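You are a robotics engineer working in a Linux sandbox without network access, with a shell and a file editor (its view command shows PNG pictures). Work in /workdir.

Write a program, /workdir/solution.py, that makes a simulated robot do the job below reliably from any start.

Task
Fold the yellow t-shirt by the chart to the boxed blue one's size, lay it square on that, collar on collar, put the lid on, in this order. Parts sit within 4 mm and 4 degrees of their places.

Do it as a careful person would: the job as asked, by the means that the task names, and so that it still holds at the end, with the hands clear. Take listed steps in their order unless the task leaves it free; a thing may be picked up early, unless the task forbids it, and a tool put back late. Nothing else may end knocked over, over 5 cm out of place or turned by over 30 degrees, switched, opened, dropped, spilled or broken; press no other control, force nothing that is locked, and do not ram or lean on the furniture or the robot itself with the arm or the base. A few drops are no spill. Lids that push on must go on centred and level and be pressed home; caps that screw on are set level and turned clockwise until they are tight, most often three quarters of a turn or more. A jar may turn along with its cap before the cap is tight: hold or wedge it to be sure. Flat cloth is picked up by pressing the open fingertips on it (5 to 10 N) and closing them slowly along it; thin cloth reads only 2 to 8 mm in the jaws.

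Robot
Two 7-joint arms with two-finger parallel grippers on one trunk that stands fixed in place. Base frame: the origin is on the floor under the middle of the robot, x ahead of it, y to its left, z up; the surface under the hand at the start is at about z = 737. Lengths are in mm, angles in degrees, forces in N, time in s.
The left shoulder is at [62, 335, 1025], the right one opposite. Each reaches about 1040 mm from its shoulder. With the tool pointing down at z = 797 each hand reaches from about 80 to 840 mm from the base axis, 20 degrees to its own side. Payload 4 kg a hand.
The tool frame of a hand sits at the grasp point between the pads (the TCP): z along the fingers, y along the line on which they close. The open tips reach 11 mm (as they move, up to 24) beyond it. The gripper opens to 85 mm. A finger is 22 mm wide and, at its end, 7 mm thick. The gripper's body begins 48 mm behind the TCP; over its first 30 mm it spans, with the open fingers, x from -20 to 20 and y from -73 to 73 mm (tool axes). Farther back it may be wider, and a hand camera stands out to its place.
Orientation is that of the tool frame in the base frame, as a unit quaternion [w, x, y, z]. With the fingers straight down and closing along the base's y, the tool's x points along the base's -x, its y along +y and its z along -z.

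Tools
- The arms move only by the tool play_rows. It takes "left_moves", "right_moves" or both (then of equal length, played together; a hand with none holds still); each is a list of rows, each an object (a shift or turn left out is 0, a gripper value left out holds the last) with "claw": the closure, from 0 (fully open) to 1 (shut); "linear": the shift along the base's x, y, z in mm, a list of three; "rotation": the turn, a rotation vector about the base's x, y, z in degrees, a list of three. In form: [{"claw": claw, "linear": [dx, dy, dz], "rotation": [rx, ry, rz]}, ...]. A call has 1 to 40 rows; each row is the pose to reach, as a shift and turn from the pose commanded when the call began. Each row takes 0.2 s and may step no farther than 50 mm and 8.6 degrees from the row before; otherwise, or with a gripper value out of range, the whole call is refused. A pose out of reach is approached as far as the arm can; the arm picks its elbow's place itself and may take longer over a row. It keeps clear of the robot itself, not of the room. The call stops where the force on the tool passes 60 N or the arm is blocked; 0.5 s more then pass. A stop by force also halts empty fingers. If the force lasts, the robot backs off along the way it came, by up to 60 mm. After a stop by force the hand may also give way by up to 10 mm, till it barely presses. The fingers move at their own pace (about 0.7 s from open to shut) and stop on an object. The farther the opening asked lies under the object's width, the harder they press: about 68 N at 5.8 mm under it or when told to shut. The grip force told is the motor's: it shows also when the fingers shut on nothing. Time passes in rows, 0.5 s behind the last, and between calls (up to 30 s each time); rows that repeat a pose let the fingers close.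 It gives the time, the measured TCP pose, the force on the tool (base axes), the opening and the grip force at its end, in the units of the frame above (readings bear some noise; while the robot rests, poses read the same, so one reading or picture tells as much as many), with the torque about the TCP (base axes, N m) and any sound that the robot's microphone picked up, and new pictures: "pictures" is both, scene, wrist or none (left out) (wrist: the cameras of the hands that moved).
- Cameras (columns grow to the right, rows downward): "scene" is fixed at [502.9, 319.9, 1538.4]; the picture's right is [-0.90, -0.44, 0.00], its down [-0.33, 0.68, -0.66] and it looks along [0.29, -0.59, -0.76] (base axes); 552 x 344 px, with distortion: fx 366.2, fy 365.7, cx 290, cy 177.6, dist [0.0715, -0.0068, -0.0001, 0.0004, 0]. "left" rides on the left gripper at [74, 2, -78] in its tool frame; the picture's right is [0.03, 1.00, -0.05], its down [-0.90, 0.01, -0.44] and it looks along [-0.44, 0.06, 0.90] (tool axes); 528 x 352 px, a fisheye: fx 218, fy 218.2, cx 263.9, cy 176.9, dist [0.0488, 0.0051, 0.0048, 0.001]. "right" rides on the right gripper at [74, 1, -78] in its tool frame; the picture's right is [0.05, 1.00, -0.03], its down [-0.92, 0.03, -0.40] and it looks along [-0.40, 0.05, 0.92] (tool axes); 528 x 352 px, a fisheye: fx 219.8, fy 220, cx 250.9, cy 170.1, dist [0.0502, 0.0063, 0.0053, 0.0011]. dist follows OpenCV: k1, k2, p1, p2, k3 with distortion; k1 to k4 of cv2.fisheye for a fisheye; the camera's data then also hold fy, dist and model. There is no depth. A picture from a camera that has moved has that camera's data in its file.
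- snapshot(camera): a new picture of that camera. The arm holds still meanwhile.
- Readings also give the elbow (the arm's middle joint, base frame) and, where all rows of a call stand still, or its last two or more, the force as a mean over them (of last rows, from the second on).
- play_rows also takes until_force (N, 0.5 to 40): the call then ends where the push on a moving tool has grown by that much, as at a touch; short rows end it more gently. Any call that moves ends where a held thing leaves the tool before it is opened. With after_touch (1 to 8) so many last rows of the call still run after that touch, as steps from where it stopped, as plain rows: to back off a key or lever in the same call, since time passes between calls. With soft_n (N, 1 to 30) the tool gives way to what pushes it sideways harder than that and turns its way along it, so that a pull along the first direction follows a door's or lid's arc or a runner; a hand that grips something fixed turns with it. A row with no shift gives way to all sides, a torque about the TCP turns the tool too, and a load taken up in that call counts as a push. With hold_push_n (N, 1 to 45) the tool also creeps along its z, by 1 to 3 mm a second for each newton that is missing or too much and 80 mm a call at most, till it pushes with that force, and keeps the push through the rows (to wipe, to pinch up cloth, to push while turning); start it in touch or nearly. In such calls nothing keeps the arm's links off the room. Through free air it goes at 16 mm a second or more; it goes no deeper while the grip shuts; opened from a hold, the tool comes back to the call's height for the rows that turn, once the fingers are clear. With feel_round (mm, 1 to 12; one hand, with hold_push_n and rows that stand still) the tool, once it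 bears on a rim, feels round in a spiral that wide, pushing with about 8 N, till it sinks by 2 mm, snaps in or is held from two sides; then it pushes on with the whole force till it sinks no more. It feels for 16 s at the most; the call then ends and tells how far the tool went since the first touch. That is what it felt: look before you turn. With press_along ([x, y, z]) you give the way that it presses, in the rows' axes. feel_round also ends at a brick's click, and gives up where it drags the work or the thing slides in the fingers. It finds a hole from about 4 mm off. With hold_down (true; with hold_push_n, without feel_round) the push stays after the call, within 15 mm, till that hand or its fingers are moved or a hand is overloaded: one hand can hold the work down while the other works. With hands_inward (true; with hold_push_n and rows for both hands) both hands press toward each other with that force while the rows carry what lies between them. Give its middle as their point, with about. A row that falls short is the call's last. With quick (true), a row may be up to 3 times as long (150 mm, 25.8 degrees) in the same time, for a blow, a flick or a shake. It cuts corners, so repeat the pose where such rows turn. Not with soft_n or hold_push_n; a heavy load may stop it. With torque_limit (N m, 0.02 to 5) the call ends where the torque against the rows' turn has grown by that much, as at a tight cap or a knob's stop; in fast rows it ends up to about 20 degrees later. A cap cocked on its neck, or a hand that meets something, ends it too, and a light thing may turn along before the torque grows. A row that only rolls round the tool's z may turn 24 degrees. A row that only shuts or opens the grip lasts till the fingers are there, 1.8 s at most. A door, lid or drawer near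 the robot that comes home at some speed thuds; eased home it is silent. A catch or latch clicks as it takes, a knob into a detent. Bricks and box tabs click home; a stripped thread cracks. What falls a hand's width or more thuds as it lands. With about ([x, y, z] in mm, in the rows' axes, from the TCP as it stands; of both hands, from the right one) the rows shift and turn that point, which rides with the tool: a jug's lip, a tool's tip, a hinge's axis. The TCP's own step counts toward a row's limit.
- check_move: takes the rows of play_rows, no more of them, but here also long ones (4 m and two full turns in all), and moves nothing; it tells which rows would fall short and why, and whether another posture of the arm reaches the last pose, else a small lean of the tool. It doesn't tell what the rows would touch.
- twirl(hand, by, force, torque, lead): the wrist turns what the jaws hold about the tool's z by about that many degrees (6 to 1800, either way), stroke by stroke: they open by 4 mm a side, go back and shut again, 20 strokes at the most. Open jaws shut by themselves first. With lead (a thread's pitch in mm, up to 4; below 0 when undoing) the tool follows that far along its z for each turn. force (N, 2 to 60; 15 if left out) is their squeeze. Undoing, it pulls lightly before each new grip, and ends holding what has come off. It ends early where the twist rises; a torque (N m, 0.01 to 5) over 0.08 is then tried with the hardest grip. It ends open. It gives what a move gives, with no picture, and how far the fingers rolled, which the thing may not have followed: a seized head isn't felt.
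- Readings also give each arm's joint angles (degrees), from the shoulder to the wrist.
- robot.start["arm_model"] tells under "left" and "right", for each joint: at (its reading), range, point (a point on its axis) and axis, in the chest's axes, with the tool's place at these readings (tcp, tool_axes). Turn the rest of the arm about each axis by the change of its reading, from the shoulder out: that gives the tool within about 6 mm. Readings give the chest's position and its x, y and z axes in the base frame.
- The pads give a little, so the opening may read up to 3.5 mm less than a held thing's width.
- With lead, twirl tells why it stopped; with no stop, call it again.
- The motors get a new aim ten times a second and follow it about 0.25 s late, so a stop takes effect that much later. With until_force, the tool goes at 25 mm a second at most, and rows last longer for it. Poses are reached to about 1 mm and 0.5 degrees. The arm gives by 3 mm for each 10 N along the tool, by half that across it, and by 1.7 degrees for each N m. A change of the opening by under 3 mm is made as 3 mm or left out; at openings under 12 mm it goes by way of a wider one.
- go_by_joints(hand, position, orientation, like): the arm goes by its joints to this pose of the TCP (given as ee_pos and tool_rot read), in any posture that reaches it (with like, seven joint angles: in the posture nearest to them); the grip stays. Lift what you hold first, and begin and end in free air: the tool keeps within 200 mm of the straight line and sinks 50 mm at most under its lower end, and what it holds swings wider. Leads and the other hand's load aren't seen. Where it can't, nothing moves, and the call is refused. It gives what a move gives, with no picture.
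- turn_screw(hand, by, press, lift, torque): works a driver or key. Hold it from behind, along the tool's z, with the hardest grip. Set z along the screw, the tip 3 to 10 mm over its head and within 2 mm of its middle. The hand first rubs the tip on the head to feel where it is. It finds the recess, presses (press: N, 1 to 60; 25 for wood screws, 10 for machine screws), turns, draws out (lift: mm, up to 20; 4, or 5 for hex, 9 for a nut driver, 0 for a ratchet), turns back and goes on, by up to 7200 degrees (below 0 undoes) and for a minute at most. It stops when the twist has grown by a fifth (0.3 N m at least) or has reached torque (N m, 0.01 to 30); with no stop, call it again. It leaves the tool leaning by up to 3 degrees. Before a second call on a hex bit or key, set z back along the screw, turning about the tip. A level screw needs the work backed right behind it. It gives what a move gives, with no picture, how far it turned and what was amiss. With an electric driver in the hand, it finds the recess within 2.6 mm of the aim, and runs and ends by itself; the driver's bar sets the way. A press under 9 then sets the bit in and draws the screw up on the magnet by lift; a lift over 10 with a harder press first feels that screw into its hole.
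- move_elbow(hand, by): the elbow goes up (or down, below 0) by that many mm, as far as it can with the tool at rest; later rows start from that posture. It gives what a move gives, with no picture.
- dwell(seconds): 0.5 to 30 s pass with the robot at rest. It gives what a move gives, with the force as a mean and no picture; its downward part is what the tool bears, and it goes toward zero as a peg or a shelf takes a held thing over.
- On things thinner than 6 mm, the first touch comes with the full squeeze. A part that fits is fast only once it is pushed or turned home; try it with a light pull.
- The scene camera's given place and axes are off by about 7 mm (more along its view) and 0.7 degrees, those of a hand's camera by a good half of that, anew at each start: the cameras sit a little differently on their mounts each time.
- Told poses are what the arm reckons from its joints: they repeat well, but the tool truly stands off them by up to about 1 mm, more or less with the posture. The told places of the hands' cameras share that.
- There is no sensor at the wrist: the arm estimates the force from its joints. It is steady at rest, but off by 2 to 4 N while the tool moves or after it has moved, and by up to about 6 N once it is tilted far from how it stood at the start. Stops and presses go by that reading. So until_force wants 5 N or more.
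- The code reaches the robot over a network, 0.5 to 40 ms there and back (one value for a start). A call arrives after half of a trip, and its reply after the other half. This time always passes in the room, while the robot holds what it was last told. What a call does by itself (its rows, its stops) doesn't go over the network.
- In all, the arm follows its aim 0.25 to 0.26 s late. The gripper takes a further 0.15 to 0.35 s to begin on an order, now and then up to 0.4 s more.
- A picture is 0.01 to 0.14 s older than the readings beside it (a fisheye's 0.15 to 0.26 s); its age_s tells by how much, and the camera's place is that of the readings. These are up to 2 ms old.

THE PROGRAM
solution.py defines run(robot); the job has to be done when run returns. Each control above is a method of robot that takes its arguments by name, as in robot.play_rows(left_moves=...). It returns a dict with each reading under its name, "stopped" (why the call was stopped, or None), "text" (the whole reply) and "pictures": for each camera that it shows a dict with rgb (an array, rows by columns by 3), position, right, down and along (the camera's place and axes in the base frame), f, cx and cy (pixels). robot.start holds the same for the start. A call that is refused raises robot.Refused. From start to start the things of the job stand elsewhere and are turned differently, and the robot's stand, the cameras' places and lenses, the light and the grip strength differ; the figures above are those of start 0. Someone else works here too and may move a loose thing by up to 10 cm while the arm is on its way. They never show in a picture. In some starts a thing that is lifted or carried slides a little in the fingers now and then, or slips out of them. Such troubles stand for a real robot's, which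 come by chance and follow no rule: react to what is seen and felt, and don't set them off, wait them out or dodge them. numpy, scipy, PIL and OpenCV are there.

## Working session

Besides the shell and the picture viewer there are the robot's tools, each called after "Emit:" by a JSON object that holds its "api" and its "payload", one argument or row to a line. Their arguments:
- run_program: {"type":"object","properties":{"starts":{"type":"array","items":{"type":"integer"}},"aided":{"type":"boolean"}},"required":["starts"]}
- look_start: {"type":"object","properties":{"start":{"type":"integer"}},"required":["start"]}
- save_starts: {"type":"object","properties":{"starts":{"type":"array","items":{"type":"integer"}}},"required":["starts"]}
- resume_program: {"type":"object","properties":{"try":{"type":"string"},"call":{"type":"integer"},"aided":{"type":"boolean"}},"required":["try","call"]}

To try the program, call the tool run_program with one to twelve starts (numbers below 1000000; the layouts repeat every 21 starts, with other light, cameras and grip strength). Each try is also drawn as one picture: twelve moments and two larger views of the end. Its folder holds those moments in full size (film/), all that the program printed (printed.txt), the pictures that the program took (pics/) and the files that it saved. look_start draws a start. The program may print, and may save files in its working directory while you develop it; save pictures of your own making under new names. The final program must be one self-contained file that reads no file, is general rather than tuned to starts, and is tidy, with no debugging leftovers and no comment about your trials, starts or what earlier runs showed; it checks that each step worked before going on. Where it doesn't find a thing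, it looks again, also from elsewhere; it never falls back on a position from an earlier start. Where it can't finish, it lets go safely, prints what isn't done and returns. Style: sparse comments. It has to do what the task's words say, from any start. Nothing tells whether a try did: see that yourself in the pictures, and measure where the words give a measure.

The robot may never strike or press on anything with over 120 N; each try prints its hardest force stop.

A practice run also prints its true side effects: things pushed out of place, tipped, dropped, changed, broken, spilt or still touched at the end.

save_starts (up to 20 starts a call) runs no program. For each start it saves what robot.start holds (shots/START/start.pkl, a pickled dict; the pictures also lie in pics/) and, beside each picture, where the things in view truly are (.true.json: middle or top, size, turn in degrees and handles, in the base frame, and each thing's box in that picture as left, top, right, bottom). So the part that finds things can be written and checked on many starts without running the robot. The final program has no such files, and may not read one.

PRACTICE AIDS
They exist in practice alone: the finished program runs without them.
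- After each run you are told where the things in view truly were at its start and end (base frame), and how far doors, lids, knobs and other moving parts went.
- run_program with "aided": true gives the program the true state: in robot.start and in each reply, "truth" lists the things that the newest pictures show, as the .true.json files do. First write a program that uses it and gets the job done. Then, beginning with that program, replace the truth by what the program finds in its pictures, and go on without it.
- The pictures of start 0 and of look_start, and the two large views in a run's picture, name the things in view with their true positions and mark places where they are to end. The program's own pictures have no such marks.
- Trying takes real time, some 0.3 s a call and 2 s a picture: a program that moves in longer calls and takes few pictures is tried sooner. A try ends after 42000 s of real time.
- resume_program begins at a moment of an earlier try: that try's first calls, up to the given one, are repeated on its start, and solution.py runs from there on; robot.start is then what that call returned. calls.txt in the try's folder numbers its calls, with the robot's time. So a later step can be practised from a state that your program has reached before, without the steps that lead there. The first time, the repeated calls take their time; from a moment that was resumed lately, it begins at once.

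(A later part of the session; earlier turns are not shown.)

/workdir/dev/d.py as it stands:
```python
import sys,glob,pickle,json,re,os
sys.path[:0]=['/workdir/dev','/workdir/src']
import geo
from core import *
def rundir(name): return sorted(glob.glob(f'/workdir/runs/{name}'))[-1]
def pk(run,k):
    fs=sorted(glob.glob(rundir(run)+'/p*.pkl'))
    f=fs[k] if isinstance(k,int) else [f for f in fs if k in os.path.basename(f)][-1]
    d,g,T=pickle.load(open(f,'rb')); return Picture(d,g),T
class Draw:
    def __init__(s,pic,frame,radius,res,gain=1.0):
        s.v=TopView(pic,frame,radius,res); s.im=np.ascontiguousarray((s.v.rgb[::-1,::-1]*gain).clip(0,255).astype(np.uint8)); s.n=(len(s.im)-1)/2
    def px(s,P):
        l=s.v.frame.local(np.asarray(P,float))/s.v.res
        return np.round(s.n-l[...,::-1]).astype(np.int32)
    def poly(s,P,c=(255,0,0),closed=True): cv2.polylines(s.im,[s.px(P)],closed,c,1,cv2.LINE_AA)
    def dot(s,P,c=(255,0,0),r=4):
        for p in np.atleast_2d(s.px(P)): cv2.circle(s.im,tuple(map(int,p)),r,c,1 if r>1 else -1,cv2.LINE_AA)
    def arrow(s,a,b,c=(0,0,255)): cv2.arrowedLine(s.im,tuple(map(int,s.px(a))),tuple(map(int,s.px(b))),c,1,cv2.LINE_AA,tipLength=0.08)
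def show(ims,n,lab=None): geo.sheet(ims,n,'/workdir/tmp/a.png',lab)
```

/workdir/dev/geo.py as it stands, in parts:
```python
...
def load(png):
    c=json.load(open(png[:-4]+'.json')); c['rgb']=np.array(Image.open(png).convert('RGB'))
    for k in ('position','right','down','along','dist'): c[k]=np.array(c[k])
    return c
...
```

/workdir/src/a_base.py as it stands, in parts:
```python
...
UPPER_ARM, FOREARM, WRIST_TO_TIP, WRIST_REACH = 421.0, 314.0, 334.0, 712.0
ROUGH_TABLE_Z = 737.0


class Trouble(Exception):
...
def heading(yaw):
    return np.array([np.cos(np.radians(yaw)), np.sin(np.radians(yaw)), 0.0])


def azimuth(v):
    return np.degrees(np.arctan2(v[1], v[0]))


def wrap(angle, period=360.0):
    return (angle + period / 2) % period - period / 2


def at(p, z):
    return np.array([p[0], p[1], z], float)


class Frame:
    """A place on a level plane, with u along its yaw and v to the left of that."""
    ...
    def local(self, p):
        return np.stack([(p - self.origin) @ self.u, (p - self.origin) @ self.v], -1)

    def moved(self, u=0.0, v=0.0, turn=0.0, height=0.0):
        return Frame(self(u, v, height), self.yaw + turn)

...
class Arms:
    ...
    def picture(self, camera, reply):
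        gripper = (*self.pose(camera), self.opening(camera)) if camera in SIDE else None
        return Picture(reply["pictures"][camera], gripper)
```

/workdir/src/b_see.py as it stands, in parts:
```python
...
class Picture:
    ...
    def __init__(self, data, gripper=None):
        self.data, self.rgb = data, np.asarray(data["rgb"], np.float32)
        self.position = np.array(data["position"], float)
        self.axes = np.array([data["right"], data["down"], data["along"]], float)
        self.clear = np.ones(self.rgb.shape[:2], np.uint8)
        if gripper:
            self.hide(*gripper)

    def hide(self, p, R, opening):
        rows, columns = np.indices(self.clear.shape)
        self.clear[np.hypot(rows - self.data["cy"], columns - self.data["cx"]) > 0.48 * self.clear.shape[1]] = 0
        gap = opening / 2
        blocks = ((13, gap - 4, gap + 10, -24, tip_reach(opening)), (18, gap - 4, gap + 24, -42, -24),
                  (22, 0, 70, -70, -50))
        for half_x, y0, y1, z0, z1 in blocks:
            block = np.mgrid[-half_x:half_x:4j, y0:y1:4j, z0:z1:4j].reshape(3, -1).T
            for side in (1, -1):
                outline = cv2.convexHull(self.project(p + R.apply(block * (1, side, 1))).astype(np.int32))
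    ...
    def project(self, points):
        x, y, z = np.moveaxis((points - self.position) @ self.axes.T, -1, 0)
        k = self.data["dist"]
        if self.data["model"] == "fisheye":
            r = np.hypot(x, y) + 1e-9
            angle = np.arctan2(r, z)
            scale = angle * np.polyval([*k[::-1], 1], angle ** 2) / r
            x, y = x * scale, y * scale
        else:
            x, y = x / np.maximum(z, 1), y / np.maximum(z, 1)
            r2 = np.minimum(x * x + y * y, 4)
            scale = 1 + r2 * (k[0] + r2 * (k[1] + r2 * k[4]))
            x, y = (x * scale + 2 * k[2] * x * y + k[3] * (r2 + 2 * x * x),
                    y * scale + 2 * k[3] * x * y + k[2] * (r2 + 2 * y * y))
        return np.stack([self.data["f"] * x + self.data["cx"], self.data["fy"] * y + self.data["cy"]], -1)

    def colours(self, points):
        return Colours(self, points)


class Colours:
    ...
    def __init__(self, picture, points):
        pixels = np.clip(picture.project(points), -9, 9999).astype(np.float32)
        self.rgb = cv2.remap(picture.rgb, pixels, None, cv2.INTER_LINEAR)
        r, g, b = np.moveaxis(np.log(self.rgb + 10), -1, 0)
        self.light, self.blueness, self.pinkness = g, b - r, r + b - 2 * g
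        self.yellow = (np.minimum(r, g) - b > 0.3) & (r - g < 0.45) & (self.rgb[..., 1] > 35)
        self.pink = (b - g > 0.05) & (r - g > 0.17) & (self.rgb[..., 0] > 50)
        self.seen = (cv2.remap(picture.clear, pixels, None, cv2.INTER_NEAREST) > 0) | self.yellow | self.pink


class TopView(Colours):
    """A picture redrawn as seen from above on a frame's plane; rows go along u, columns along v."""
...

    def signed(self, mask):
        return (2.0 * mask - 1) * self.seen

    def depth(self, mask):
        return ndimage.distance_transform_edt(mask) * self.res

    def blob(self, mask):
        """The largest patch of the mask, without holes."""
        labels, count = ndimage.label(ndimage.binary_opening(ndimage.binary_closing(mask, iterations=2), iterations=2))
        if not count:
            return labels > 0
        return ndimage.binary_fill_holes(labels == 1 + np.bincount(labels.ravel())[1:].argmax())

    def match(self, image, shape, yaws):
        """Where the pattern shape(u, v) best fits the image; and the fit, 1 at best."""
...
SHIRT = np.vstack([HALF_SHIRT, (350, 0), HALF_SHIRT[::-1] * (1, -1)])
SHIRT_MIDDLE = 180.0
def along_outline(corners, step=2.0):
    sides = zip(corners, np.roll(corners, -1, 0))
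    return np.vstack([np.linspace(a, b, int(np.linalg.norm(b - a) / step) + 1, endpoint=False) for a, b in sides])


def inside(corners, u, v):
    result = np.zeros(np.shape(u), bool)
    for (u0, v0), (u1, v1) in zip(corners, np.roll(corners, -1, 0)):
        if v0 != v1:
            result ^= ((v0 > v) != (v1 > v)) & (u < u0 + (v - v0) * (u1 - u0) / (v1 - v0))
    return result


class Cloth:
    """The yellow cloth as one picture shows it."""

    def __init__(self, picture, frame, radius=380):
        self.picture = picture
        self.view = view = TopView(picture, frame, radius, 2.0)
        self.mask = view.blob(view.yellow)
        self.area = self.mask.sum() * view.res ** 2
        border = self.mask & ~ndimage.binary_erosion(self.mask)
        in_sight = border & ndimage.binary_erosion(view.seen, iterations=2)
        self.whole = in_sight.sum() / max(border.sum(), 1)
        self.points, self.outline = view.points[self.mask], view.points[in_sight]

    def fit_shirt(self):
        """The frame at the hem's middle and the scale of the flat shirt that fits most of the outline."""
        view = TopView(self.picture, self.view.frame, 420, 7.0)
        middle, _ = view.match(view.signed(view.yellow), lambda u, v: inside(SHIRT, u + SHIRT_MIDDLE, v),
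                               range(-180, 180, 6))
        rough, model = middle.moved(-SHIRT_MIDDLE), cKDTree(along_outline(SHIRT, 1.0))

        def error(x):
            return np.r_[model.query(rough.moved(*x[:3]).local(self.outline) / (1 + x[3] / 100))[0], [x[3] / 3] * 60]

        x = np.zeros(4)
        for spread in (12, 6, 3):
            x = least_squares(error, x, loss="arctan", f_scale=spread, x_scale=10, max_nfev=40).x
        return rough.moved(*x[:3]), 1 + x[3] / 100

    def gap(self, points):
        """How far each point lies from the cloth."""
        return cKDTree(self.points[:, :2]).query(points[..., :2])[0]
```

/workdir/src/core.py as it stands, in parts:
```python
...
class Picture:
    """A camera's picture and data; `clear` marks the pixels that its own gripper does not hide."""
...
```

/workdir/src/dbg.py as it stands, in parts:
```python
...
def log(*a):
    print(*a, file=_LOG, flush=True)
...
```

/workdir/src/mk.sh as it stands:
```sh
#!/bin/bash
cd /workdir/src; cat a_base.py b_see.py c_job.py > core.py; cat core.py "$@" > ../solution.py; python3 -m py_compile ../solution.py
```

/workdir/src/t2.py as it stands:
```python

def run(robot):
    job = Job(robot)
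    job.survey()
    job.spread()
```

View /workdir/tmp/a.png

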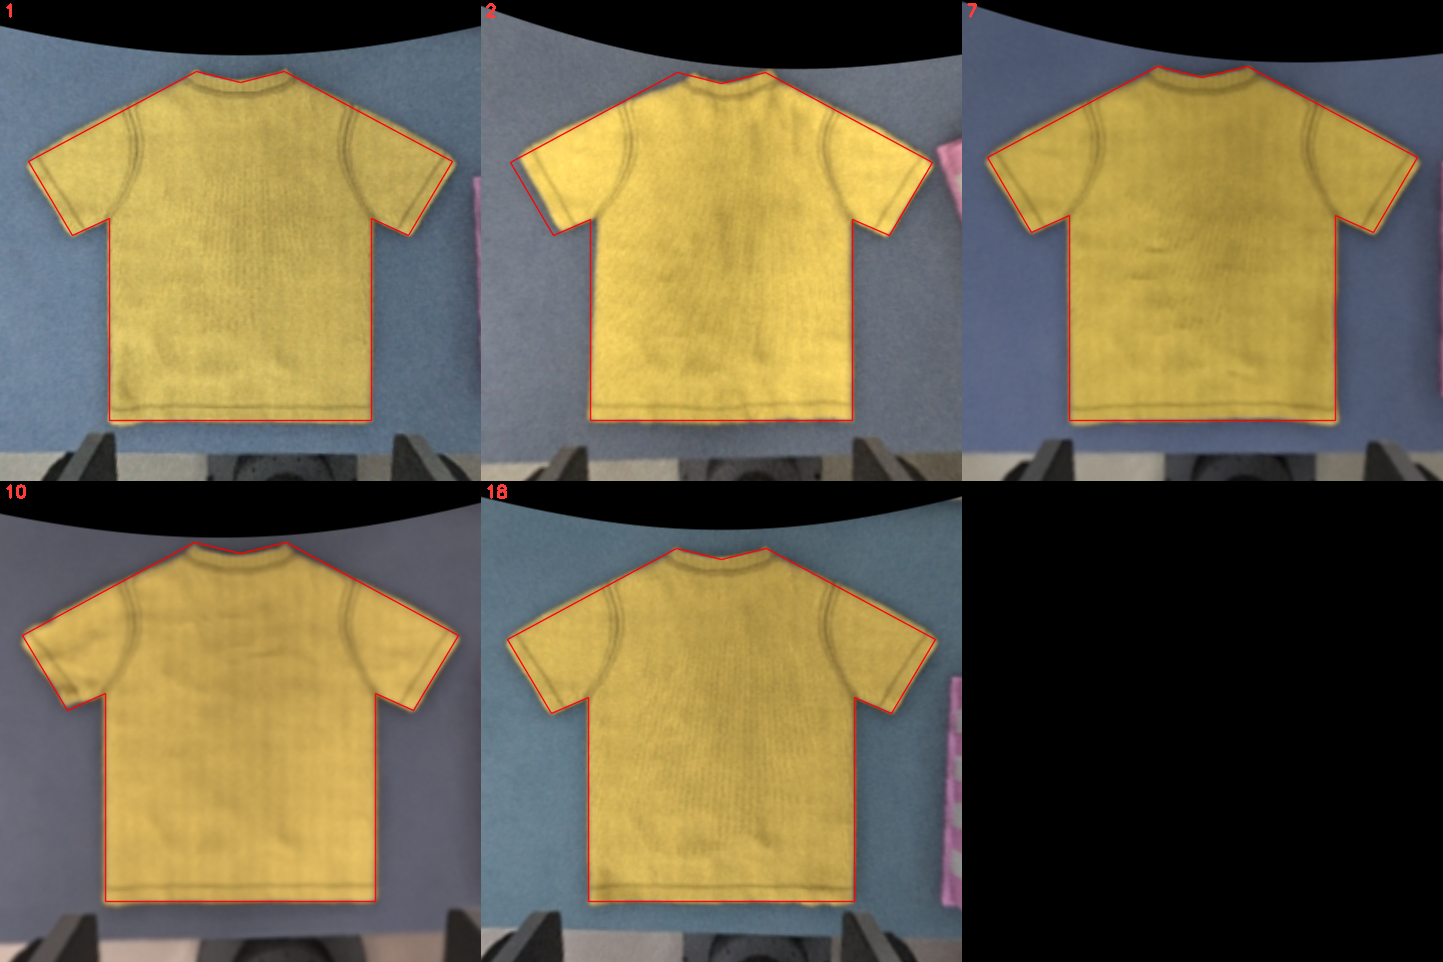

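```bash
cd /workdir/src && python3 - <<'E'
s=open('b_see.py').read()
i=s.index("class Cloth:")
s=s[:i]+'''class Cloth:
    """The yellow cloth as one picture shows it."""

    def __init__(self, picture, frame, radius=380):
        self.picture = picture
        self.view = view = TopView(picture, frame, radius, 2.0)
        self.mask = view.blob(view.yellow)
        self.area = self.mask.sum() * view.res ** 2
        border = self.mask & ~ndimage.binary_erosion(self.mask)
        in_sight = border & ndimage.binary_erosion(view.seen, iterations=2)
        self.whole = in_sight.sum() > 0.9 * border.sum()
        self.points, self.outline = view.points[self.mask], view.points[in_sight]

    def gap(self, points):
        """How far each point lies from the cloth."""
        return cKDTree(self.points[:, :2]).query(points[..., :2])[0]

    def has_moved(self, picture):
        points = Cloth(picture, self.view.frame).points
        rays = picture.position - points
        gaps = self.gap(np.array([points + height * rays / rays[:, 2:] for height in (-10, 0, 10, 20, 30)]))
        return (gaps.min(0) > 12).sum() > 200

    def fit_shirt(self, *guesses):
        """The frame at the hem's middle and the scale of the flat shirt that fits most of the outline."""
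        view = TopView(self.picture, self.view.frame, 420, 7.0)
        evidence = view.yellow - 0.2 * view.seen
        for first in range(-80, 80, 20):
            middle, _ = view.match(evidence, lambda u, v: inside(SHIRT, u + SHIRT_MIDDLE, v), range(first, first + 20, 5))
            guesses += (middle.moved(-SHIRT_MIDDLE),)
        model, outline = cKDTree(along_outline(SHIRT, 1.0)), self.outline[::3]

        def error(x, guess):
            return np.r_[model.query(guess.moved(*x[:3]).local(outline) / (1 + x[3] / 100))[0], [x[3] / 3] * 20]

        fits = []
        for guess in guesses:
            x = np.zeros(4)
            for spread in (12, 6, 3):
                fit = least_squares(error, x, args=(guess,), loss="arctan", f_scale=spread, x_scale=10, max_nfev=30)
                x = fit.x
            fits.append((fit.cost, guess.moved(*x[:3]), 1 + x[3] / 100))
        return min(fits, key=lambda fit: fit[0])[1:]

    def fit_rectangle(self):
        return fit_rectangle(self.outline, self.view.frame.yaw)


def beyond(frame, size, points):
    """How far each point lies outside a rectangle."""
    return (np.abs(frame.local(points)) - np.asarray(size) / 2).max(-1)


def fit_rectangle(outline, yaw):
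    """The frame, turned near yaw, and the length and width of the rectangle that fits an outline."""
    centre, _, angle = cv2.minAreaRect(outline[:, :2].astype(np.float32))
    guess = Frame(at(centre, outline[0, 2]), yaw + wrap(angle - yaw, 90))
    x = np.r_[0, 0, 0, np.ptp(guess.local(outline), axis=0) - 6]
    x = least_squares(lambda x: beyond(guess.moved(*x[:3]), x[3:], outline), x, loss="cauchy", f_scale=4).x
    return guess.moved(*x[:3]), x[3:] + 2


def fit_edges(picture, frame, size, spots, sign):
    """Fit the four lines of a rectangle's sides to where pink begins (sign 1) or ends (-1) on the way outward.

    Returns the frame, the size and the share of the spots along the sides that agree."""
    spots, size = np.r_[-spots, spots], np.array(size, float)
    for reach in (18, 6, 4):
        across = np.arange(-reach - 4, reach + 4.1, 0.5)
        rows, offsets = [], []
        for k in range(4):
            side, half = frame.moved(turn=90 * k), size[k % 2] / 2
            strips = [Colours(picture, side(*np.meshgrid(half + across, spots + d))) for d in (-3, -1, 1, 3)]
            pinkness = np.mean([strip.pinkness for strip in strips], 0).clip(-0.03)
            step = sign * ndimage.gaussian_filter1d(pinkness, 2.5, axis=1, order=1)[:, 8:-8]
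            for spot, line, seen in zip(spots, step, strips[1].seen):
                i = line.argmax()
                if line[i] > 0.005 and seen[i + 2:i + 15].all():
                    rows.append([*heading(90 * k)[:2], -np.radians(spot), (1 - k % 2) / 2, k % 2 / 2])
                    offsets.append(across[i + 8])
        if len(rows) < len(spots):
            return frame, size, 0.0
        rows = np.array(rows)
        fit = least_squares(lambda x: np.r_[rows @ x - offsets, x / 100], np.zeros(5), loss="soft_l1", f_scale=0.5)
        frame, size = frame.moved(*fit.x[:3]), size + fit.x[3:]
    return frame, size, (np.abs(fit.fun[:-5]) < 1.5).sum() / (4 * len(spots))


def find_card(picture, frame, evidence, shape, sign):
    """The frame, along its longer side, and the size of the box's rim or the lid's top; None if not in the picture."""
    view = TopView(picture, frame, 480, 6.0)
    guess, _ = view.match(cv2.resize(evidence.astype(np.float32), view.u.shape, interpolation=cv2.INTER_AREA),
                          shape, range(-90, 90, 4))
    found, size, support = fit_edges(picture, guess, (212, 200), np.arange(16, 81, 8), sign)
    if support < 0.55 or not 170 < size.min() < size.max() < 260:
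        return None
    return Frame(found.origin, wrap(found.yaw + 90 * size.argmax() + 15, 180) - 15), np.sort(size)[::-1]


def find_box(picture, frame):
    def rim(u, v):
        out = np.maximum(np.abs(u) - 110, np.abs(v) - 98)
        return (np.abs(out) < 9) - 0.25 * (out < -15)

    view = TopView(picture, frame, 482, 2.0)
    pinkness = ndimage.gaussian_filter(view.pinkness.clip(-0.03), 0.7)
    ridge = ndimage.white_tophat(pinkness, 7) * (view.rgb[..., 0] > 40)
    return find_card(picture, frame, ((ridge - 0.03) / 0.06).clip(0, 1), rim, 1)


def find_lid(picture, frame):
    def top(u, v):
        out = np.maximum(np.abs(u) - 114, np.abs(v) - 102)
        ribbon = np.minimum(np.abs(u), np.abs(v)) < 8
        return (out < 0) * (1 - 3.0 * ribbon) - 0.3 * (np.abs(out - 12) < 10)

    return find_card(picture, frame, TopView(picture, frame, 482, 2.0).pink, top, -1)


def find_pile(picture, box):
    """The blue shirt's frame, with u toward its collar, and its size; None if the box shows none."""
    view = TopView(picture, box.moved(height=PILE_HEIGHT - RIM_HEIGHT - 5), 120, 1.5)
    within = beyond(view.frame, (204, 180), view.points) < 0
    blueness = ndimage.gaussian_filter(view.blueness, 1)
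    paper, blue = np.percentile(blueness[within], (12, 65))
    if blue - paper < 0.12:
        return None
    mask = view.blob(within & (blueness > (paper + blue) / 2))
    pile, size = fit_rectangle(view.points[mask & ~ndimage.binary_erosion(mask)], box.yaw)
    u, v = np.moveaxis(pile.local(view.points), -1, 0)
    seams = ndimage.black_tophat(ndimage.gaussian_filter(view.light, 1), 15)
    far, near = (seams[(view.depth(mask) > 12) & (np.abs(v) < 45) & (s * u > 30)].mean() for s in (1, -1))
    print("seams", round(far/near,2), end=" ")
    return pile.moved(turn=180 * (near > 1.3 * far)), size


def find_edge(picture, frame):
    """A frame on the table's near edge, with u onto the table; looked for on the robot's side of the given frame."""
    best = 0.0, None
    across, along = np.meshgrid(np.arange(-220.0, 60), np.arange(-300.0, 301, 4))
    for turn in np.arange(-14, 14.1, 0.5):
        colours = Colours(picture, frame.moved(turn=turn)(across, along))
        bare = ndimage.binary_erosion(colours.seen & ~colours.yellow & ~colours.pink, np.ones((3, 17)))
        step = ndimage.gaussian_filter1d(colours.blueness, 2, axis=1, order=1)
        score = (np.tanh(step / 0.04) * bare).sum(0) / (bare.sum(0) + 30)
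        if score.max() > best[0]:
            best = score.max(), frame.moved(turn=turn).moved(across[0, score.argmax()])
    print("edge", round(best[0],2), end=" ")
    return best[1] if best[0] > 0.15 else None


'''
s=s.replace("g, b - r, r + b - 2 * g","g, b - r, np.minimum(r, b) - g")
s=s.replace('''    def colours(self, points):
        return Colours(self, points)

''','').replace('''self.data["cy"]], -1)


class Colours''','''self.data["cy"]], -1)


class Colours''')
s=s.replace('''    def signed(self, mask):
        return (2.0 * mask - 1) * self.seen

''','')
open('b_see.py','w').write(s)
s=open('a_base.py').read()
s=s.replace("ROUGH_TABLE_Z = 737.0\n","ROUGH_TABLE_Z = 737.0\nPILE_HEIGHT, RIM_HEIGHT, LID_HEIGHT = 26.0, 41.0, 75.0\n")
open('a_base.py','w').write(s)
E
./mk.sh dbg.py t2.py; cd ..; cat > dev/t_see.py <<'E'
import sys,time; sys.path.insert(0,'dev')
from d import *
np.set_printoptions(precision=1,suppress=True)
S=[1,2,3,4,5,6,7,10,11,13,15,18]
def err(r,t):
    if r is None: return None
    f=Frame(t['centre'],t['yaw']+90); return f"{f.local(r[0].origin)} {wrap(r[0].yaw-f.yaw):.1f} {r[1].round()}"
for i in S:
    run=f'014_start{i}'
    pic,T=pk(run,-1); y=T['yellow']; tz=T['white']['foot_top_z'][0]; B,L=T['baby'],T['white']
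    t=time.time()
    print(i,'lid',err(find_lid(pic,Frame(at(L['centre'],tz+75))),L),L['size'],end=' | ')
    pic,_=pk(run,-2); b=find_box(pic,Frame(at(B['centre'],tz+41))); print('box',err(b,B),end=' | '); print(err(find_pile(pic,b[0]),B))
    print('    obl lid',err(find_lid(pic,Frame(at(B['centre'],tz+75))),L),end=' | ')
    pic,_=pk(run,'p005_right'); print('ov lid',err(find_lid(pic,Frame(at(B['centre'],tz+75))),L),'ov box',err(find_box(pic,Frame(at(B['centre'],tz+41))),B),end=' | ')
    pic,_=pk(run,-3); print('sh box',err(find_box(pic,Frame(at(B['centre'],tz+41))),B))
    sh,sc=Cloth(pic,Frame(at(y['centre'],tz+3))).fit_shirt(); print('    ',round(wrap(sh.yaw-azimuth(np.array(y['neck'])-y['centre']))),end=' '); e=find_edge(pic,sh.moved(height=-3)); print(sh.local(e.origin),round(e.yaw-sh.yaw,1),round(time.time()-t,1))
E
python3 dev/t_see.py
```

```text
1 lid [ 1.4 -3.8] 0.7 [222. 198.] [198.0, 222.0, 101.0] | box [ 1.7 16.8] -89.6 [213. 194.] | seams 0.83 [-3.6 -4.7] -90.4 [150. 158.]
    obl lid None | ov lid [-1.1 -0.1] 0.3 [246. 209.] ov box [-0.4 -5.8] 0.3 [196. 174.] | sh box [ 6.6 18.8] 0.5 [197. 196.]
     -2 edge 0.5 [-34.   0.] 0.0 1.5
2 lid None [207.0, 233.0, 105.0] | box [-2.5 -1. ] 0.1 [213. 188.] | seams 3.58 [-7.6 -1.4] -0.8 [160. 152.]
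    obl lid None | ov lid None ov box [-20.1   0.5] -0.1 [232. 189.] | sh box [ 5.5 30.8] 0.5 [203. 202.]
     13 edge 0.41 [-37.   -0.3] 0.5 1.5
3 lid [0.7 4.6] -0.4 [227. 204.] [196.0, 220.0, 100.0] | box [  0.4 -12.9] 90.4 [208. 198.] | seams 1.18 [-4.9  4. ] 88.9 [156. 162.]
    obl lid None | ov lid None ov box None | sh box [ 1. 28.] 90.0 [199. 197.]
     0 edge 0.44 [-34.    0.3] -0.5 1.5
4 lid [ 1.6 -0.1] 0.5 [233. 209.] [202.0, 227.0, 103.0] | box [ 2.5 -0.1] 0.8 [201. 177.] | seams 3.48 [-2.9 -0.4] -0.1 [159. 151.]
    obl lid None | ov lid None ov box [-4.8 -5.8] 0.8 [195. 172.] | sh box [ -1.2 -15.3] 0.9 [210. 181.]
     0 edge 0.42 [-37.    0.6] -1.0 1.5
5 lid [-2.   0.9] 0.2 [214. 192.] [194.0, 218.0, 99.0] | box [-1.3 23.5] 90.0 [213. 188.] | seams 1.4 [-6.7 -0.3] 89.1 [148. 156.]
    obl lid [-3.7 26.1] 90.2 [227. 213.] | ov lid [-15.2   4.7] 0.4 [241. 195.] ov box [-6.6 12.7] 90.1 [203. 187.] | sh box [-3.4  5.4] 90.1 [220. 194.]
     2 edge 0.4 [-38.   1.] -1.5 1.5
6 lid [0.6 2.9] -0.2 [222. 199.] [199.0, 223.0, 101.0] | box [-0.8 24. ] -89.3 [212. 194.] | seams 0.63 [-6.   3.5] 89.4 [151. 157.]
    obl lid None | ov lid [-4.  11.7] -0.2 [240. 219.] ov box [-5.4 -0.8] 0.4 [193. 172.] | sh box [-2.2 26.7] 0.1 [199. 197.]
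     -1 edge 0.45 [-29.   -0.3] 0.5 1.4
7 lid [1.3 2.7] 0.1 [244. 220.] [209.0, 235.0, 106.0] | box [ 0.6 -6.5] -0.3 [211. 203.] | seams 3.87 [-4.7  1.5] -1.0 [160. 152.]
    obl lid None | ov lid None ov box [-2.4 14.4] -0.2 [211. 198.] | sh box [0.3 8.3] -0.0 [211. 178.]
     1 edge 0.5 [-35.   0.] 0.0 1.6
10 lid [2.7 7.1] -0.4 [239. 213.] [207.0, 232.0, 105.0] | box [2.5 5.8] 0.4 [207. 182.] | seams 2.98 [-2.8  5.7] -0.4 [159. 151.]
    obl lid None | ov lid None ov box [-5.1  1.3] 0.3 [221. 184.] | sh box [ 6.9 17.5] 1.2 [210. 206.]
     -2 edge 0.35 [-40.   -0.7] 1.0 1.5
11 lid [6.2 0.1] 0.3 [226. 203.] [195.0, 219.0, 99.0] | box [  6.  -11.6] 0.2 [199. 198.] | seams 2.99 [ 0.4 -0.9] -0.6 [164. 155.]
    obl lid [ 7.4 -9.6] 0.3 [227. 200.] | ov lid [  8.6 -14.8] 0.3 [230. 203.] ov box [ 3.8 -8. ] 0.6 [200. 194.] | sh box [ 7.5 17.2] 0.4 [199. 198.]
     2 edge 0.48 [-36.   0.] 0.0 1.6
13 lid [ 0.4 -3. ] 0.2 [224. 200.] [196.0, 220.0, 100.0] | box [  0.4 -24.7] -90.2 [215. 195.] | seams 0.8 [-4.8 -3.2] -91.2 [152. 160.]
    obl lid [1.3 6.6] 0.1 [221. 216.] | ov lid [-1.7  7.4] 0.3 [232. 222.] ov box [-4.3 -2. ] -0.3 [194. 172.] | sh box [ 1.4 21.6] -0.5 [195. 193.]
     2 edge 0.46 [-34.    1.5] -2.5 1.6
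15 lid [1.9 2. ] 0.8 [239. 215.] [206.0, 232.0, 105.0] | box [2.1 1.1] -0.1 [209. 185.] | seams 2.88 [-3.1  0.6] -0.7 [162. 153.]
    obl lid None | ov lid None ov box [-0.7 -1.5] 0.2 [205. 189.] | sh box [-2.2  9.6] -90.8 [213. 213.]
     2 edge 0.47 [-44.    0.8] -1.0 1.5
18 lid [1.4 1.2] 0.3 [231. 207.] [202.0, 227.0, 103.0] | box [1.2 0.8] -0.0 [202. 178.] | seams 2.75 [-4.1  0.6] -1.0 [159. 151.]
    obl lid None | ov lid [-0.5  2.7] 0.6 [239. 222.] ov box [-0.7 -0.2] -0.2 [202. 179.] | sh box [1.3 5.6] 0.2 [204. 174.]
     1 edge 0.49 [-34.    1.2] -2.0 1.4
```

```bash
cd /workdir; python3 - <<'E'
import sys; sys.path.insert(0,'dev')
from d import *
ims=[]
for i in (1,2,4):
    run=f'014_start{i}'
    pic,T=pk(run,-1); tz=T['white']['foot_top_z'][0]; B,L=T['baby'],T['white']
    for k,t,h in ((-2,B,41),(-1,L,75)):
        pic,_=pk(run,k); f=Frame(at(t['centre'],tz+h),t['yaw']+90)
        D=Draw(pic,f,140,0.7,1.1); a,b=t['size'][1]/2,t['size'][0]/2; D.poly(f(np.array([a,a,-a,-a]),np.array([b,-b,-b,b]))); ims.append(D.im)
        ims.append(((D.v.pinkness[::-1,::-1]+0.1)*600).clip(0,255).astype(np.uint8))
show(ims,4)
E
```

```text
(no output)
```

View /workdir/tmp/a.png

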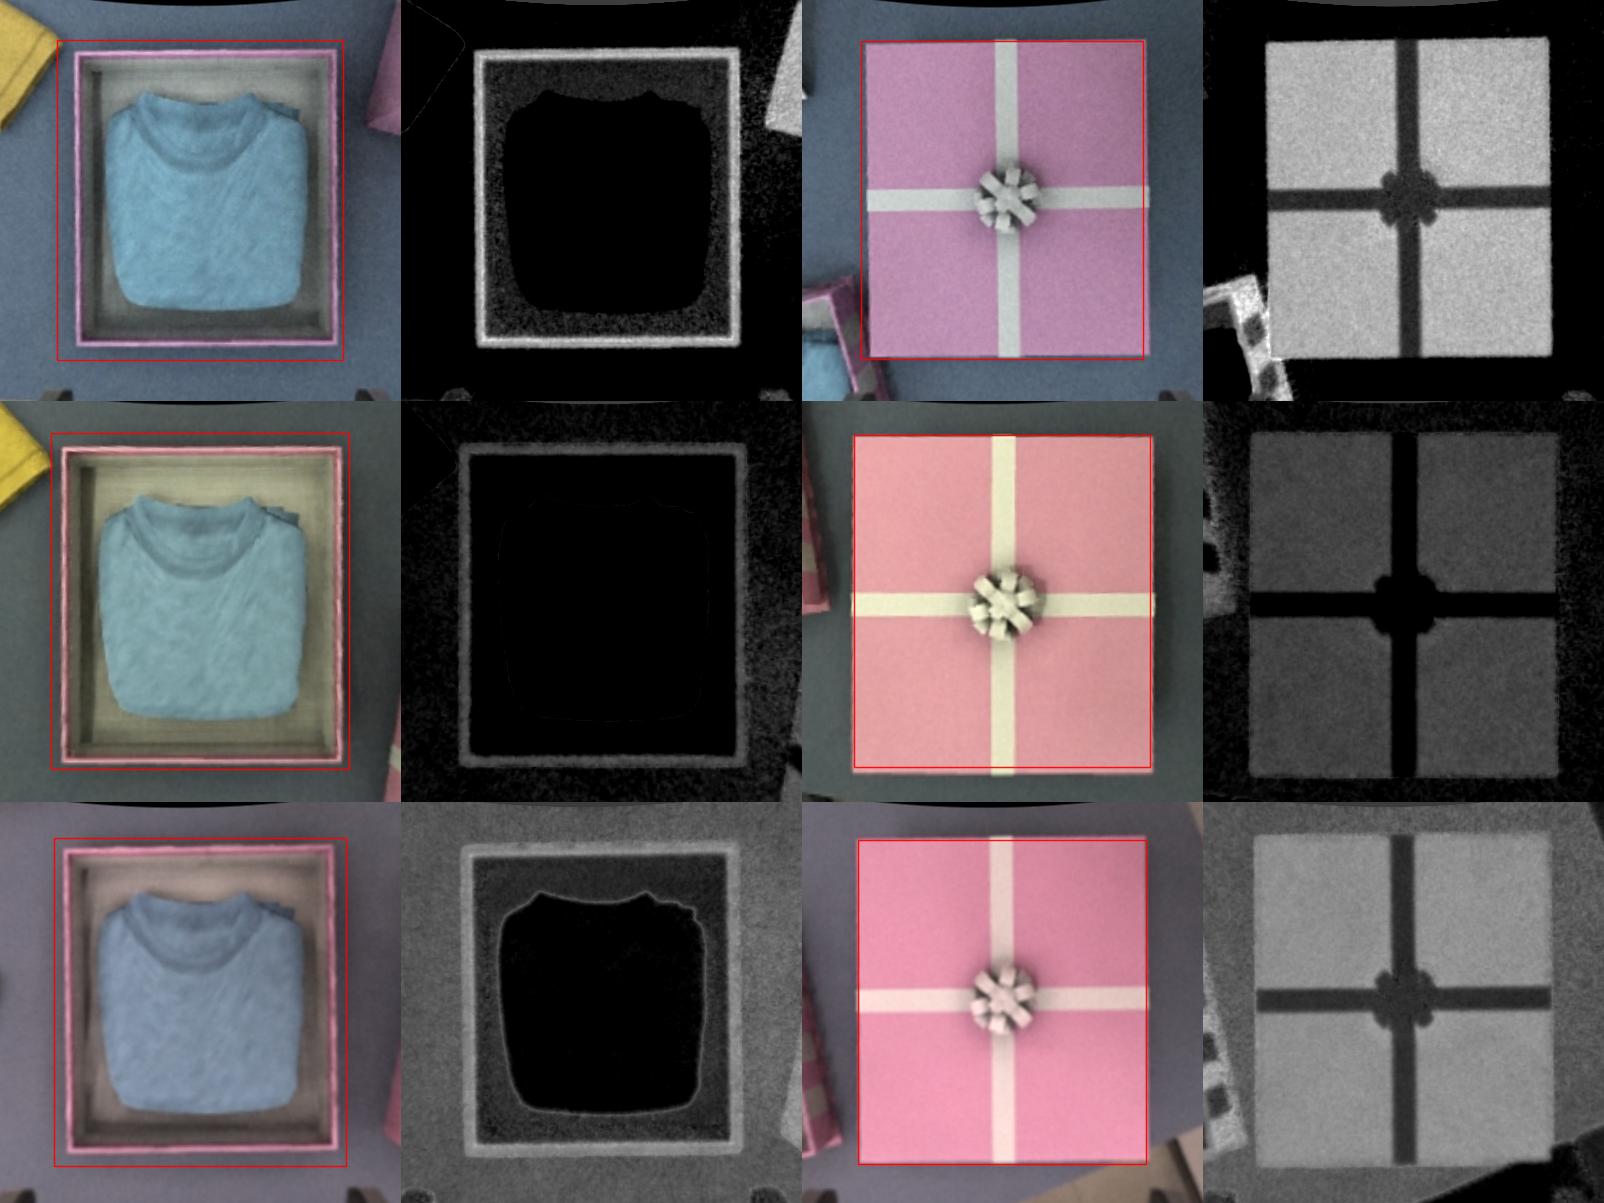

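```bash
cd /workdir; python3 - <<'E'
import sys; sys.path.insert(0,'dev')
from d import *
np.set_printoptions(precision=2,suppress=True)
def lr(c): c=np.log(c); return np.array([c[0]-c[1],c[2]-c[1]])
for i in [1,2,3,4,5,6,7,10,11,13,15,18]:
    run=f'014_start{i}'
    f=sorted(glob.glob(rundir(run)+'/p*.pkl'))[-1]; d,(p,R,o),T=pickle.load(open(f,'rb')); pic=Picture(d,(p,R,o))
    tz=T['white']['foot_top_z'][0]; L=T['white']; f=Frame(at(L['centre'],tz+75),L['yaw']+90)
    rib=np.median(Colours(pic,f(*np.meshgrid(np.arange(-3,4.),np.r_[-90:-35,35:90]*1.))).rgb.reshape(-1,3),0)
    pink=np.median(Colours(pic,f(*np.meshgrid(np.arange(30,80.),np.r_[-90:-35,35:90]*1.))).rgb.reshape(-1,3),0)
    m=(pic.clear==0); rr,cc=np.indices(m.shape); m&=np.hypot(rr-d['cy'],cc-d['cx'])<200; m=ndimage.binary_erosion(m,iterations=8)
    px=pic.rgb[m]; px=px[px.sum(1)<np.percentile(px.sum(1),60)]; g=px.mean(0)
    print(i,'ribbon',lr(rib),'grip',lr(g),g.round(),'pink',lr(pink),lr(pink)-lr(g),'mean',lr(pic.rgb.reshape(-1,3).mean(0)))
E
```

```text
1 ribbon [-0.03 -0.01] grip [-0.02 -0.  ] [25. 26. 26.] pink [0.29 0.21] [0.31 0.22] mean [0.02 0.05]
2 ribbon [ 0.01 -0.15] grip [ 0.05 -0.2 ] [27. 26. 21.] pink [0.35 0.01] [0.3  0.22] mean [ 0.07 -0.12]
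3 ribbon [-0.01  0.02] grip [0.   0.04] [30. 30. 31.] pink [0.32 0.27] [0.32 0.23] mean [0.05 0.09]
4 ribbon [ 0.13 -0.02] grip [ 0.17 -0.03] [30. 25. 24.] pink [0.45 0.15] [0.28 0.18] mean [0.18 0.  ]
5 ribbon [0.02 0.11] grip [0.01 0.16] [32. 32. 38.] pink [0.38 0.39] [0.36 0.23] mean [0.07 0.19]
6 ribbon [-0.04  0.04] grip [-0.01  0.05] [35. 36. 38.] pink [0.3  0.26] [0.31 0.2 ] mean [0.02 0.08]
7 ribbon [ 0.02 -0.01] grip [ 0.06 -0.  ] [27. 25. 25.] pink [0.4  0.25] [0.34 0.25] mean [0.1  0.05]
10 ribbon [ 0.06 -0.02] grip [ 0.11 -0.01] [29. 26. 26.] pink [0.41 0.25] [0.3  0.26] mean [0.13 0.02]
11 ribbon [ 0.08 -0.02] grip [ 0.05 -0.04] [27. 26. 24.] pink [0.38 0.19] [0.33 0.24] mean [ 0.07 -0.01]
13 ribbon [ 0.09 -0.03] grip [ 0.13 -0.02] [25. 22. 21.] pink [0.45 0.2 ] [0.32 0.22] mean [0.15 0.01]
15 ribbon [0.06 0.05] grip [0.1  0.05] [38. 34. 36.] pink [0.35 0.23] [0.25 0.18] mean [0.1  0.09]
18 ribbon [0.02 0.03] grip [0.05 0.04] [27. 26. 27.] pink [0.35 0.25] [0.3 0.2] mean [0.07 0.09]
```

```bash
cd /workdir/src && python3 - <<'E'
s=open('b_see.py').read()
s=s.replace('''        if gripper:
            self.hide(*gripper)

    def hide(self, p, R, opening):
        rows, columns = np.indices(self.clear.shape)
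        self.clear[np.hypot(rows - self.data["cy"], columns - self.data["cx"]) > 0.48 * self.clear.shape[1]] = 0
''','''        if gripper:
            self.hide(*gripper)
            rows, columns = np.indices(self.clear.shape)
            off_axis = np.hypot(rows - data["cy"], columns - data["cx"]) / self.clear.shape[1]
            # The dark grey gripper sets the white balance.
            grey = self.rgb[ndimage.binary_erosion(self.clear == 0, iterations=6) & (off_axis < 0.39)]
            grey = grey[grey.sum(1) <= np.median(grey.sum(1))].mean(0) + 6
            self.rgb = self.rgb * (grey.mean() / grey)
            self.clear[off_axis > 0.48] = 0

    def hide(self, p, R, opening):
''')
s=s.replace("g, b - r, np.minimum(r, b) - g","g, b - r, (np.minimum(r, b + 0.1) - g).clip(0)")
s=s.replace("(b - g > 0.05) & (r - g > 0.17) & (self.rgb[..., 0] > 50)","(self.pinkness > 0.15) & (self.rgb[..., 0] > 50)")
s=s.replace(".clip(-0.03)","")
s=s.replace("def find_card(picture, frame, evidence, shape, sign):","def find_card(picture, frame, evidence, shape, size, sign):")
s=s.replace('''                          shape, range(-90, 90, 4))
    found, size, support = fit_edges(picture, guess, (212, 200), np.arange(16, 81, 8), sign)
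    if support < 0.55 or not 170 < size.min() < size.max() < 260:
        return None
    return Frame(found.origin, wrap(found.yaw + 90 * size.argmax() + 15, 180) - 15), np.sort(size)[::-1]
''','''                          lambda u, v: shape(np.abs(u), np.abs(v)), range(-90, 90, 4))
    found, sides, support = fit_edges(picture, guess, size, np.arange(16, 73, 8), sign)
    if support < 0.55 or np.abs(np.sort(sides)[::-1] / size - 1).max() > 0.16:
        return None
    return Frame(found.origin, frame.yaw + wrap(found.yaw + 90 * sides.argmax() - frame.yaw, 180)), np.sort(sides)[::-1]
''')
s=s.replace('''        out = np.maximum(np.abs(u) - 110, np.abs(v) - 98)
        return (np.abs(out) < 9) - 0.25 * (out < -15)''','''        out = np.maximum(u - 103, v - 91)
        return (1 - (out / 11) ** 2).clip(0) - 0.2 * (out < -15)''')
s=s.replace("((ridge - 0.03) / 0.06).clip(0, 1), rim, 1)","((ridge - 0.04) / 0.08).clip(0, 1), rim, (201, 177), 1)")
s=s.replace('''        out = np.maximum(np.abs(u) - 114, np.abs(v) - 102)
        ribbon = np.minimum(np.abs(u), np.abs(v)) < 8
''','''        out, ribbon = np.maximum(u - 114, v - 102), np.minimum(u, v) < 8
''').replace("top, -1)","top, (228, 204), -1)")
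open('b_see.py','w').write(s)
E
./mk.sh dbg.py t2.py; cd ..; python3 dev/t_see.py | grep -v edge
```

```text
1 lid [ 1.4 -3.9] 0.7 [221. 197.] [198.0, 222.0, 101.0] | box [ 1.8 -4. ] 0.3 [195. 172.] | seams 2.45 [-3.5 -4.6] -0.5 [158. 150.]
    obl lid None | ov lid [-1.1 -0.5] 0.5 [245. 208.] ov box [-0.5 -5.8] 0.3 [196. 174.] | sh box [6.7 5.3] 0.5 [198. 169.]
2 lid [-2.4 -0.7] -0.0 [238. 213.] [207.0, 233.0, 105.0] | box [-2.3 -1.1] 0.0 [209. 184.] | seams 3.65 [-7.6 -1.3] -0.8 [160. 152.]
    obl lid None | ov lid None ov box [-8.2  0.4] 0.1 [202. 184.] | sh box [ 5.8 14.9] 0.8 [202. 169.]
3 lid [0.7 6.1] -0.2 [226. 207.] [196.0, 220.0, 100.0] | box [0.4 3.8] 0.1 [198. 175.] | seams 3.32 [-4.9  4.1] -1.1 [162. 156.]
    obl lid None | ov lid None ov box [-2.9  7.3] 0.3 [199. 172.] | sh box [ 1.5 11.7] 0.6 [198. 167.]
4 lid [ 2.1 -0.2] 0.4 [230. 205.] [202.0, 227.0, 103.0] | box [ 2.5 -0.1] 0.8 [201. 177.] | seams 3.48 [-2.9 -0.4] -0.0 [159. 151.]
    obl lid [ 4.  -1.7] 1.4 [231. 204.] | ov lid None ov box [-5.4 -5.9] 0.6 [196. 172.] | sh box [ -1.3 -14.7] 0.9 [210. 183.]
5 lid [-1.9  0.8] 0.2 [214. 191.] [194.0, 218.0, 99.0] | box [-1.3 -0.1] 0.1 [188. 166.] | seams 3.81 [-6.7 -0.2] -0.9 [157. 149.]
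    obl lid [-3.6 26.3] 90.2 [226. 213.] | ov lid [-16.3   4.7] 0.4 [242. 194.] ov box [-6.7 -6.2] 0.1 [187. 165.] | sh box [-3.6  5.8] 0.4 [194. 166.]
6 lid [0.5 2.9] -0.1 [222. 199.] [199.0, 223.0, 101.0] | box [-0.5  3.4] 0.7 [194. 171.] | seams 3.56 [-6.1  3.5] -0.5 [158. 151.]
    obl lid [ 2.2 13.4] -0.3 [223. 215.] | ov lid [-4.  11.7] -0.1 [239. 219.] ov box [-5.4 -0.7] 0.5 [193. 172.] | sh box [-2.1 12. ] 0.3 [199. 167.]
7 lid [1.4 9.6] 0.2 [242. 232.] [209.0, 235.0, 106.0] | box [0.7 1.8] -0.1 [211. 186.] | seams 3.88 [-4.7  1.4] -1.0 [160. 153.]
    obl lid None | ov lid None ov box [14.5  6.8] 90.0 [182. 177.] | sh box [0.4 8.6] 0.0 [210. 177.]
10 lid [2.9 7.2] -0.5 [236. 211.] [207.0, 232.0, 105.0] | box [2.6 5.7] 0.5 [207. 182.] | seams 3.01 [-2.7  5.7] -0.3 [159. 151.]
    obl lid None | ov lid None ov box [17.   1.3] -89.7 [184. 177.] | sh box [7.4 3.1] 1.5 [209. 176.]
11 lid [6.2 0.2] 0.3 [224. 202.] [195.0, 219.0, 99.0] | box [ 5.9 -0.4] 0.3 [199. 175.] | seams 3.02 [ 0.3 -0.8] -0.7 [163. 155.]
    obl lid [ 7.3 -6.7] 0.3 [225. 203.] | ov lid [  8.2 -11.7] 0.5 [227. 205.] ov box [3.7 1.8] 0.4 [199. 174.] | sh box [7.4 3.5] 0.5 [198. 168.]
13 lid [ 0.7 -3.3] 0.2 [221. 198.] [196.0, 220.0, 100.0] | box [ 0.6 -3. ] -0.2 [195. 172.] | seams 2.62 [-4.8 -3. ] -1.0 [160. 151.]
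    obl lid [ 0.9 10.9] -0.3 [219. 219.] | ov lid [-1.2  5.7] 0.1 [227. 213.] ov box [-4.2 -2.2] -0.3 [194. 172.] | sh box [1.1 8.3] -0.2 [194. 166.]
15 lid [2.  2.2] 0.8 [236. 214.] [206.0, 232.0, 105.0] | box [2.2 1. ] -0.1 [210. 185.] | seams 2.86 [-3.1  0.6] -0.8 [162. 153.]
    obl lid None | ov lid None ov box [-1.1 -1.4] 0.2 [206. 188.] | sh box [-20.5   9.8] -91.0 [213. 176.]
18 lid [1.4 1.1] 0.3 [230. 206.] [202.0, 227.0, 103.0] | box [1.2 0.8] -0.0 [202. 178.] | seams 2.76 [-4.1  0.6] -1.0 [159. 151.]
    obl lid None | ov lid [-0.3  4.9] 0.6 [237. 225.] ov box [-0.8 -0.3] -0.3 [203. 180.] | sh box [1.2 6.1] 0.2 [205. 175.]
```

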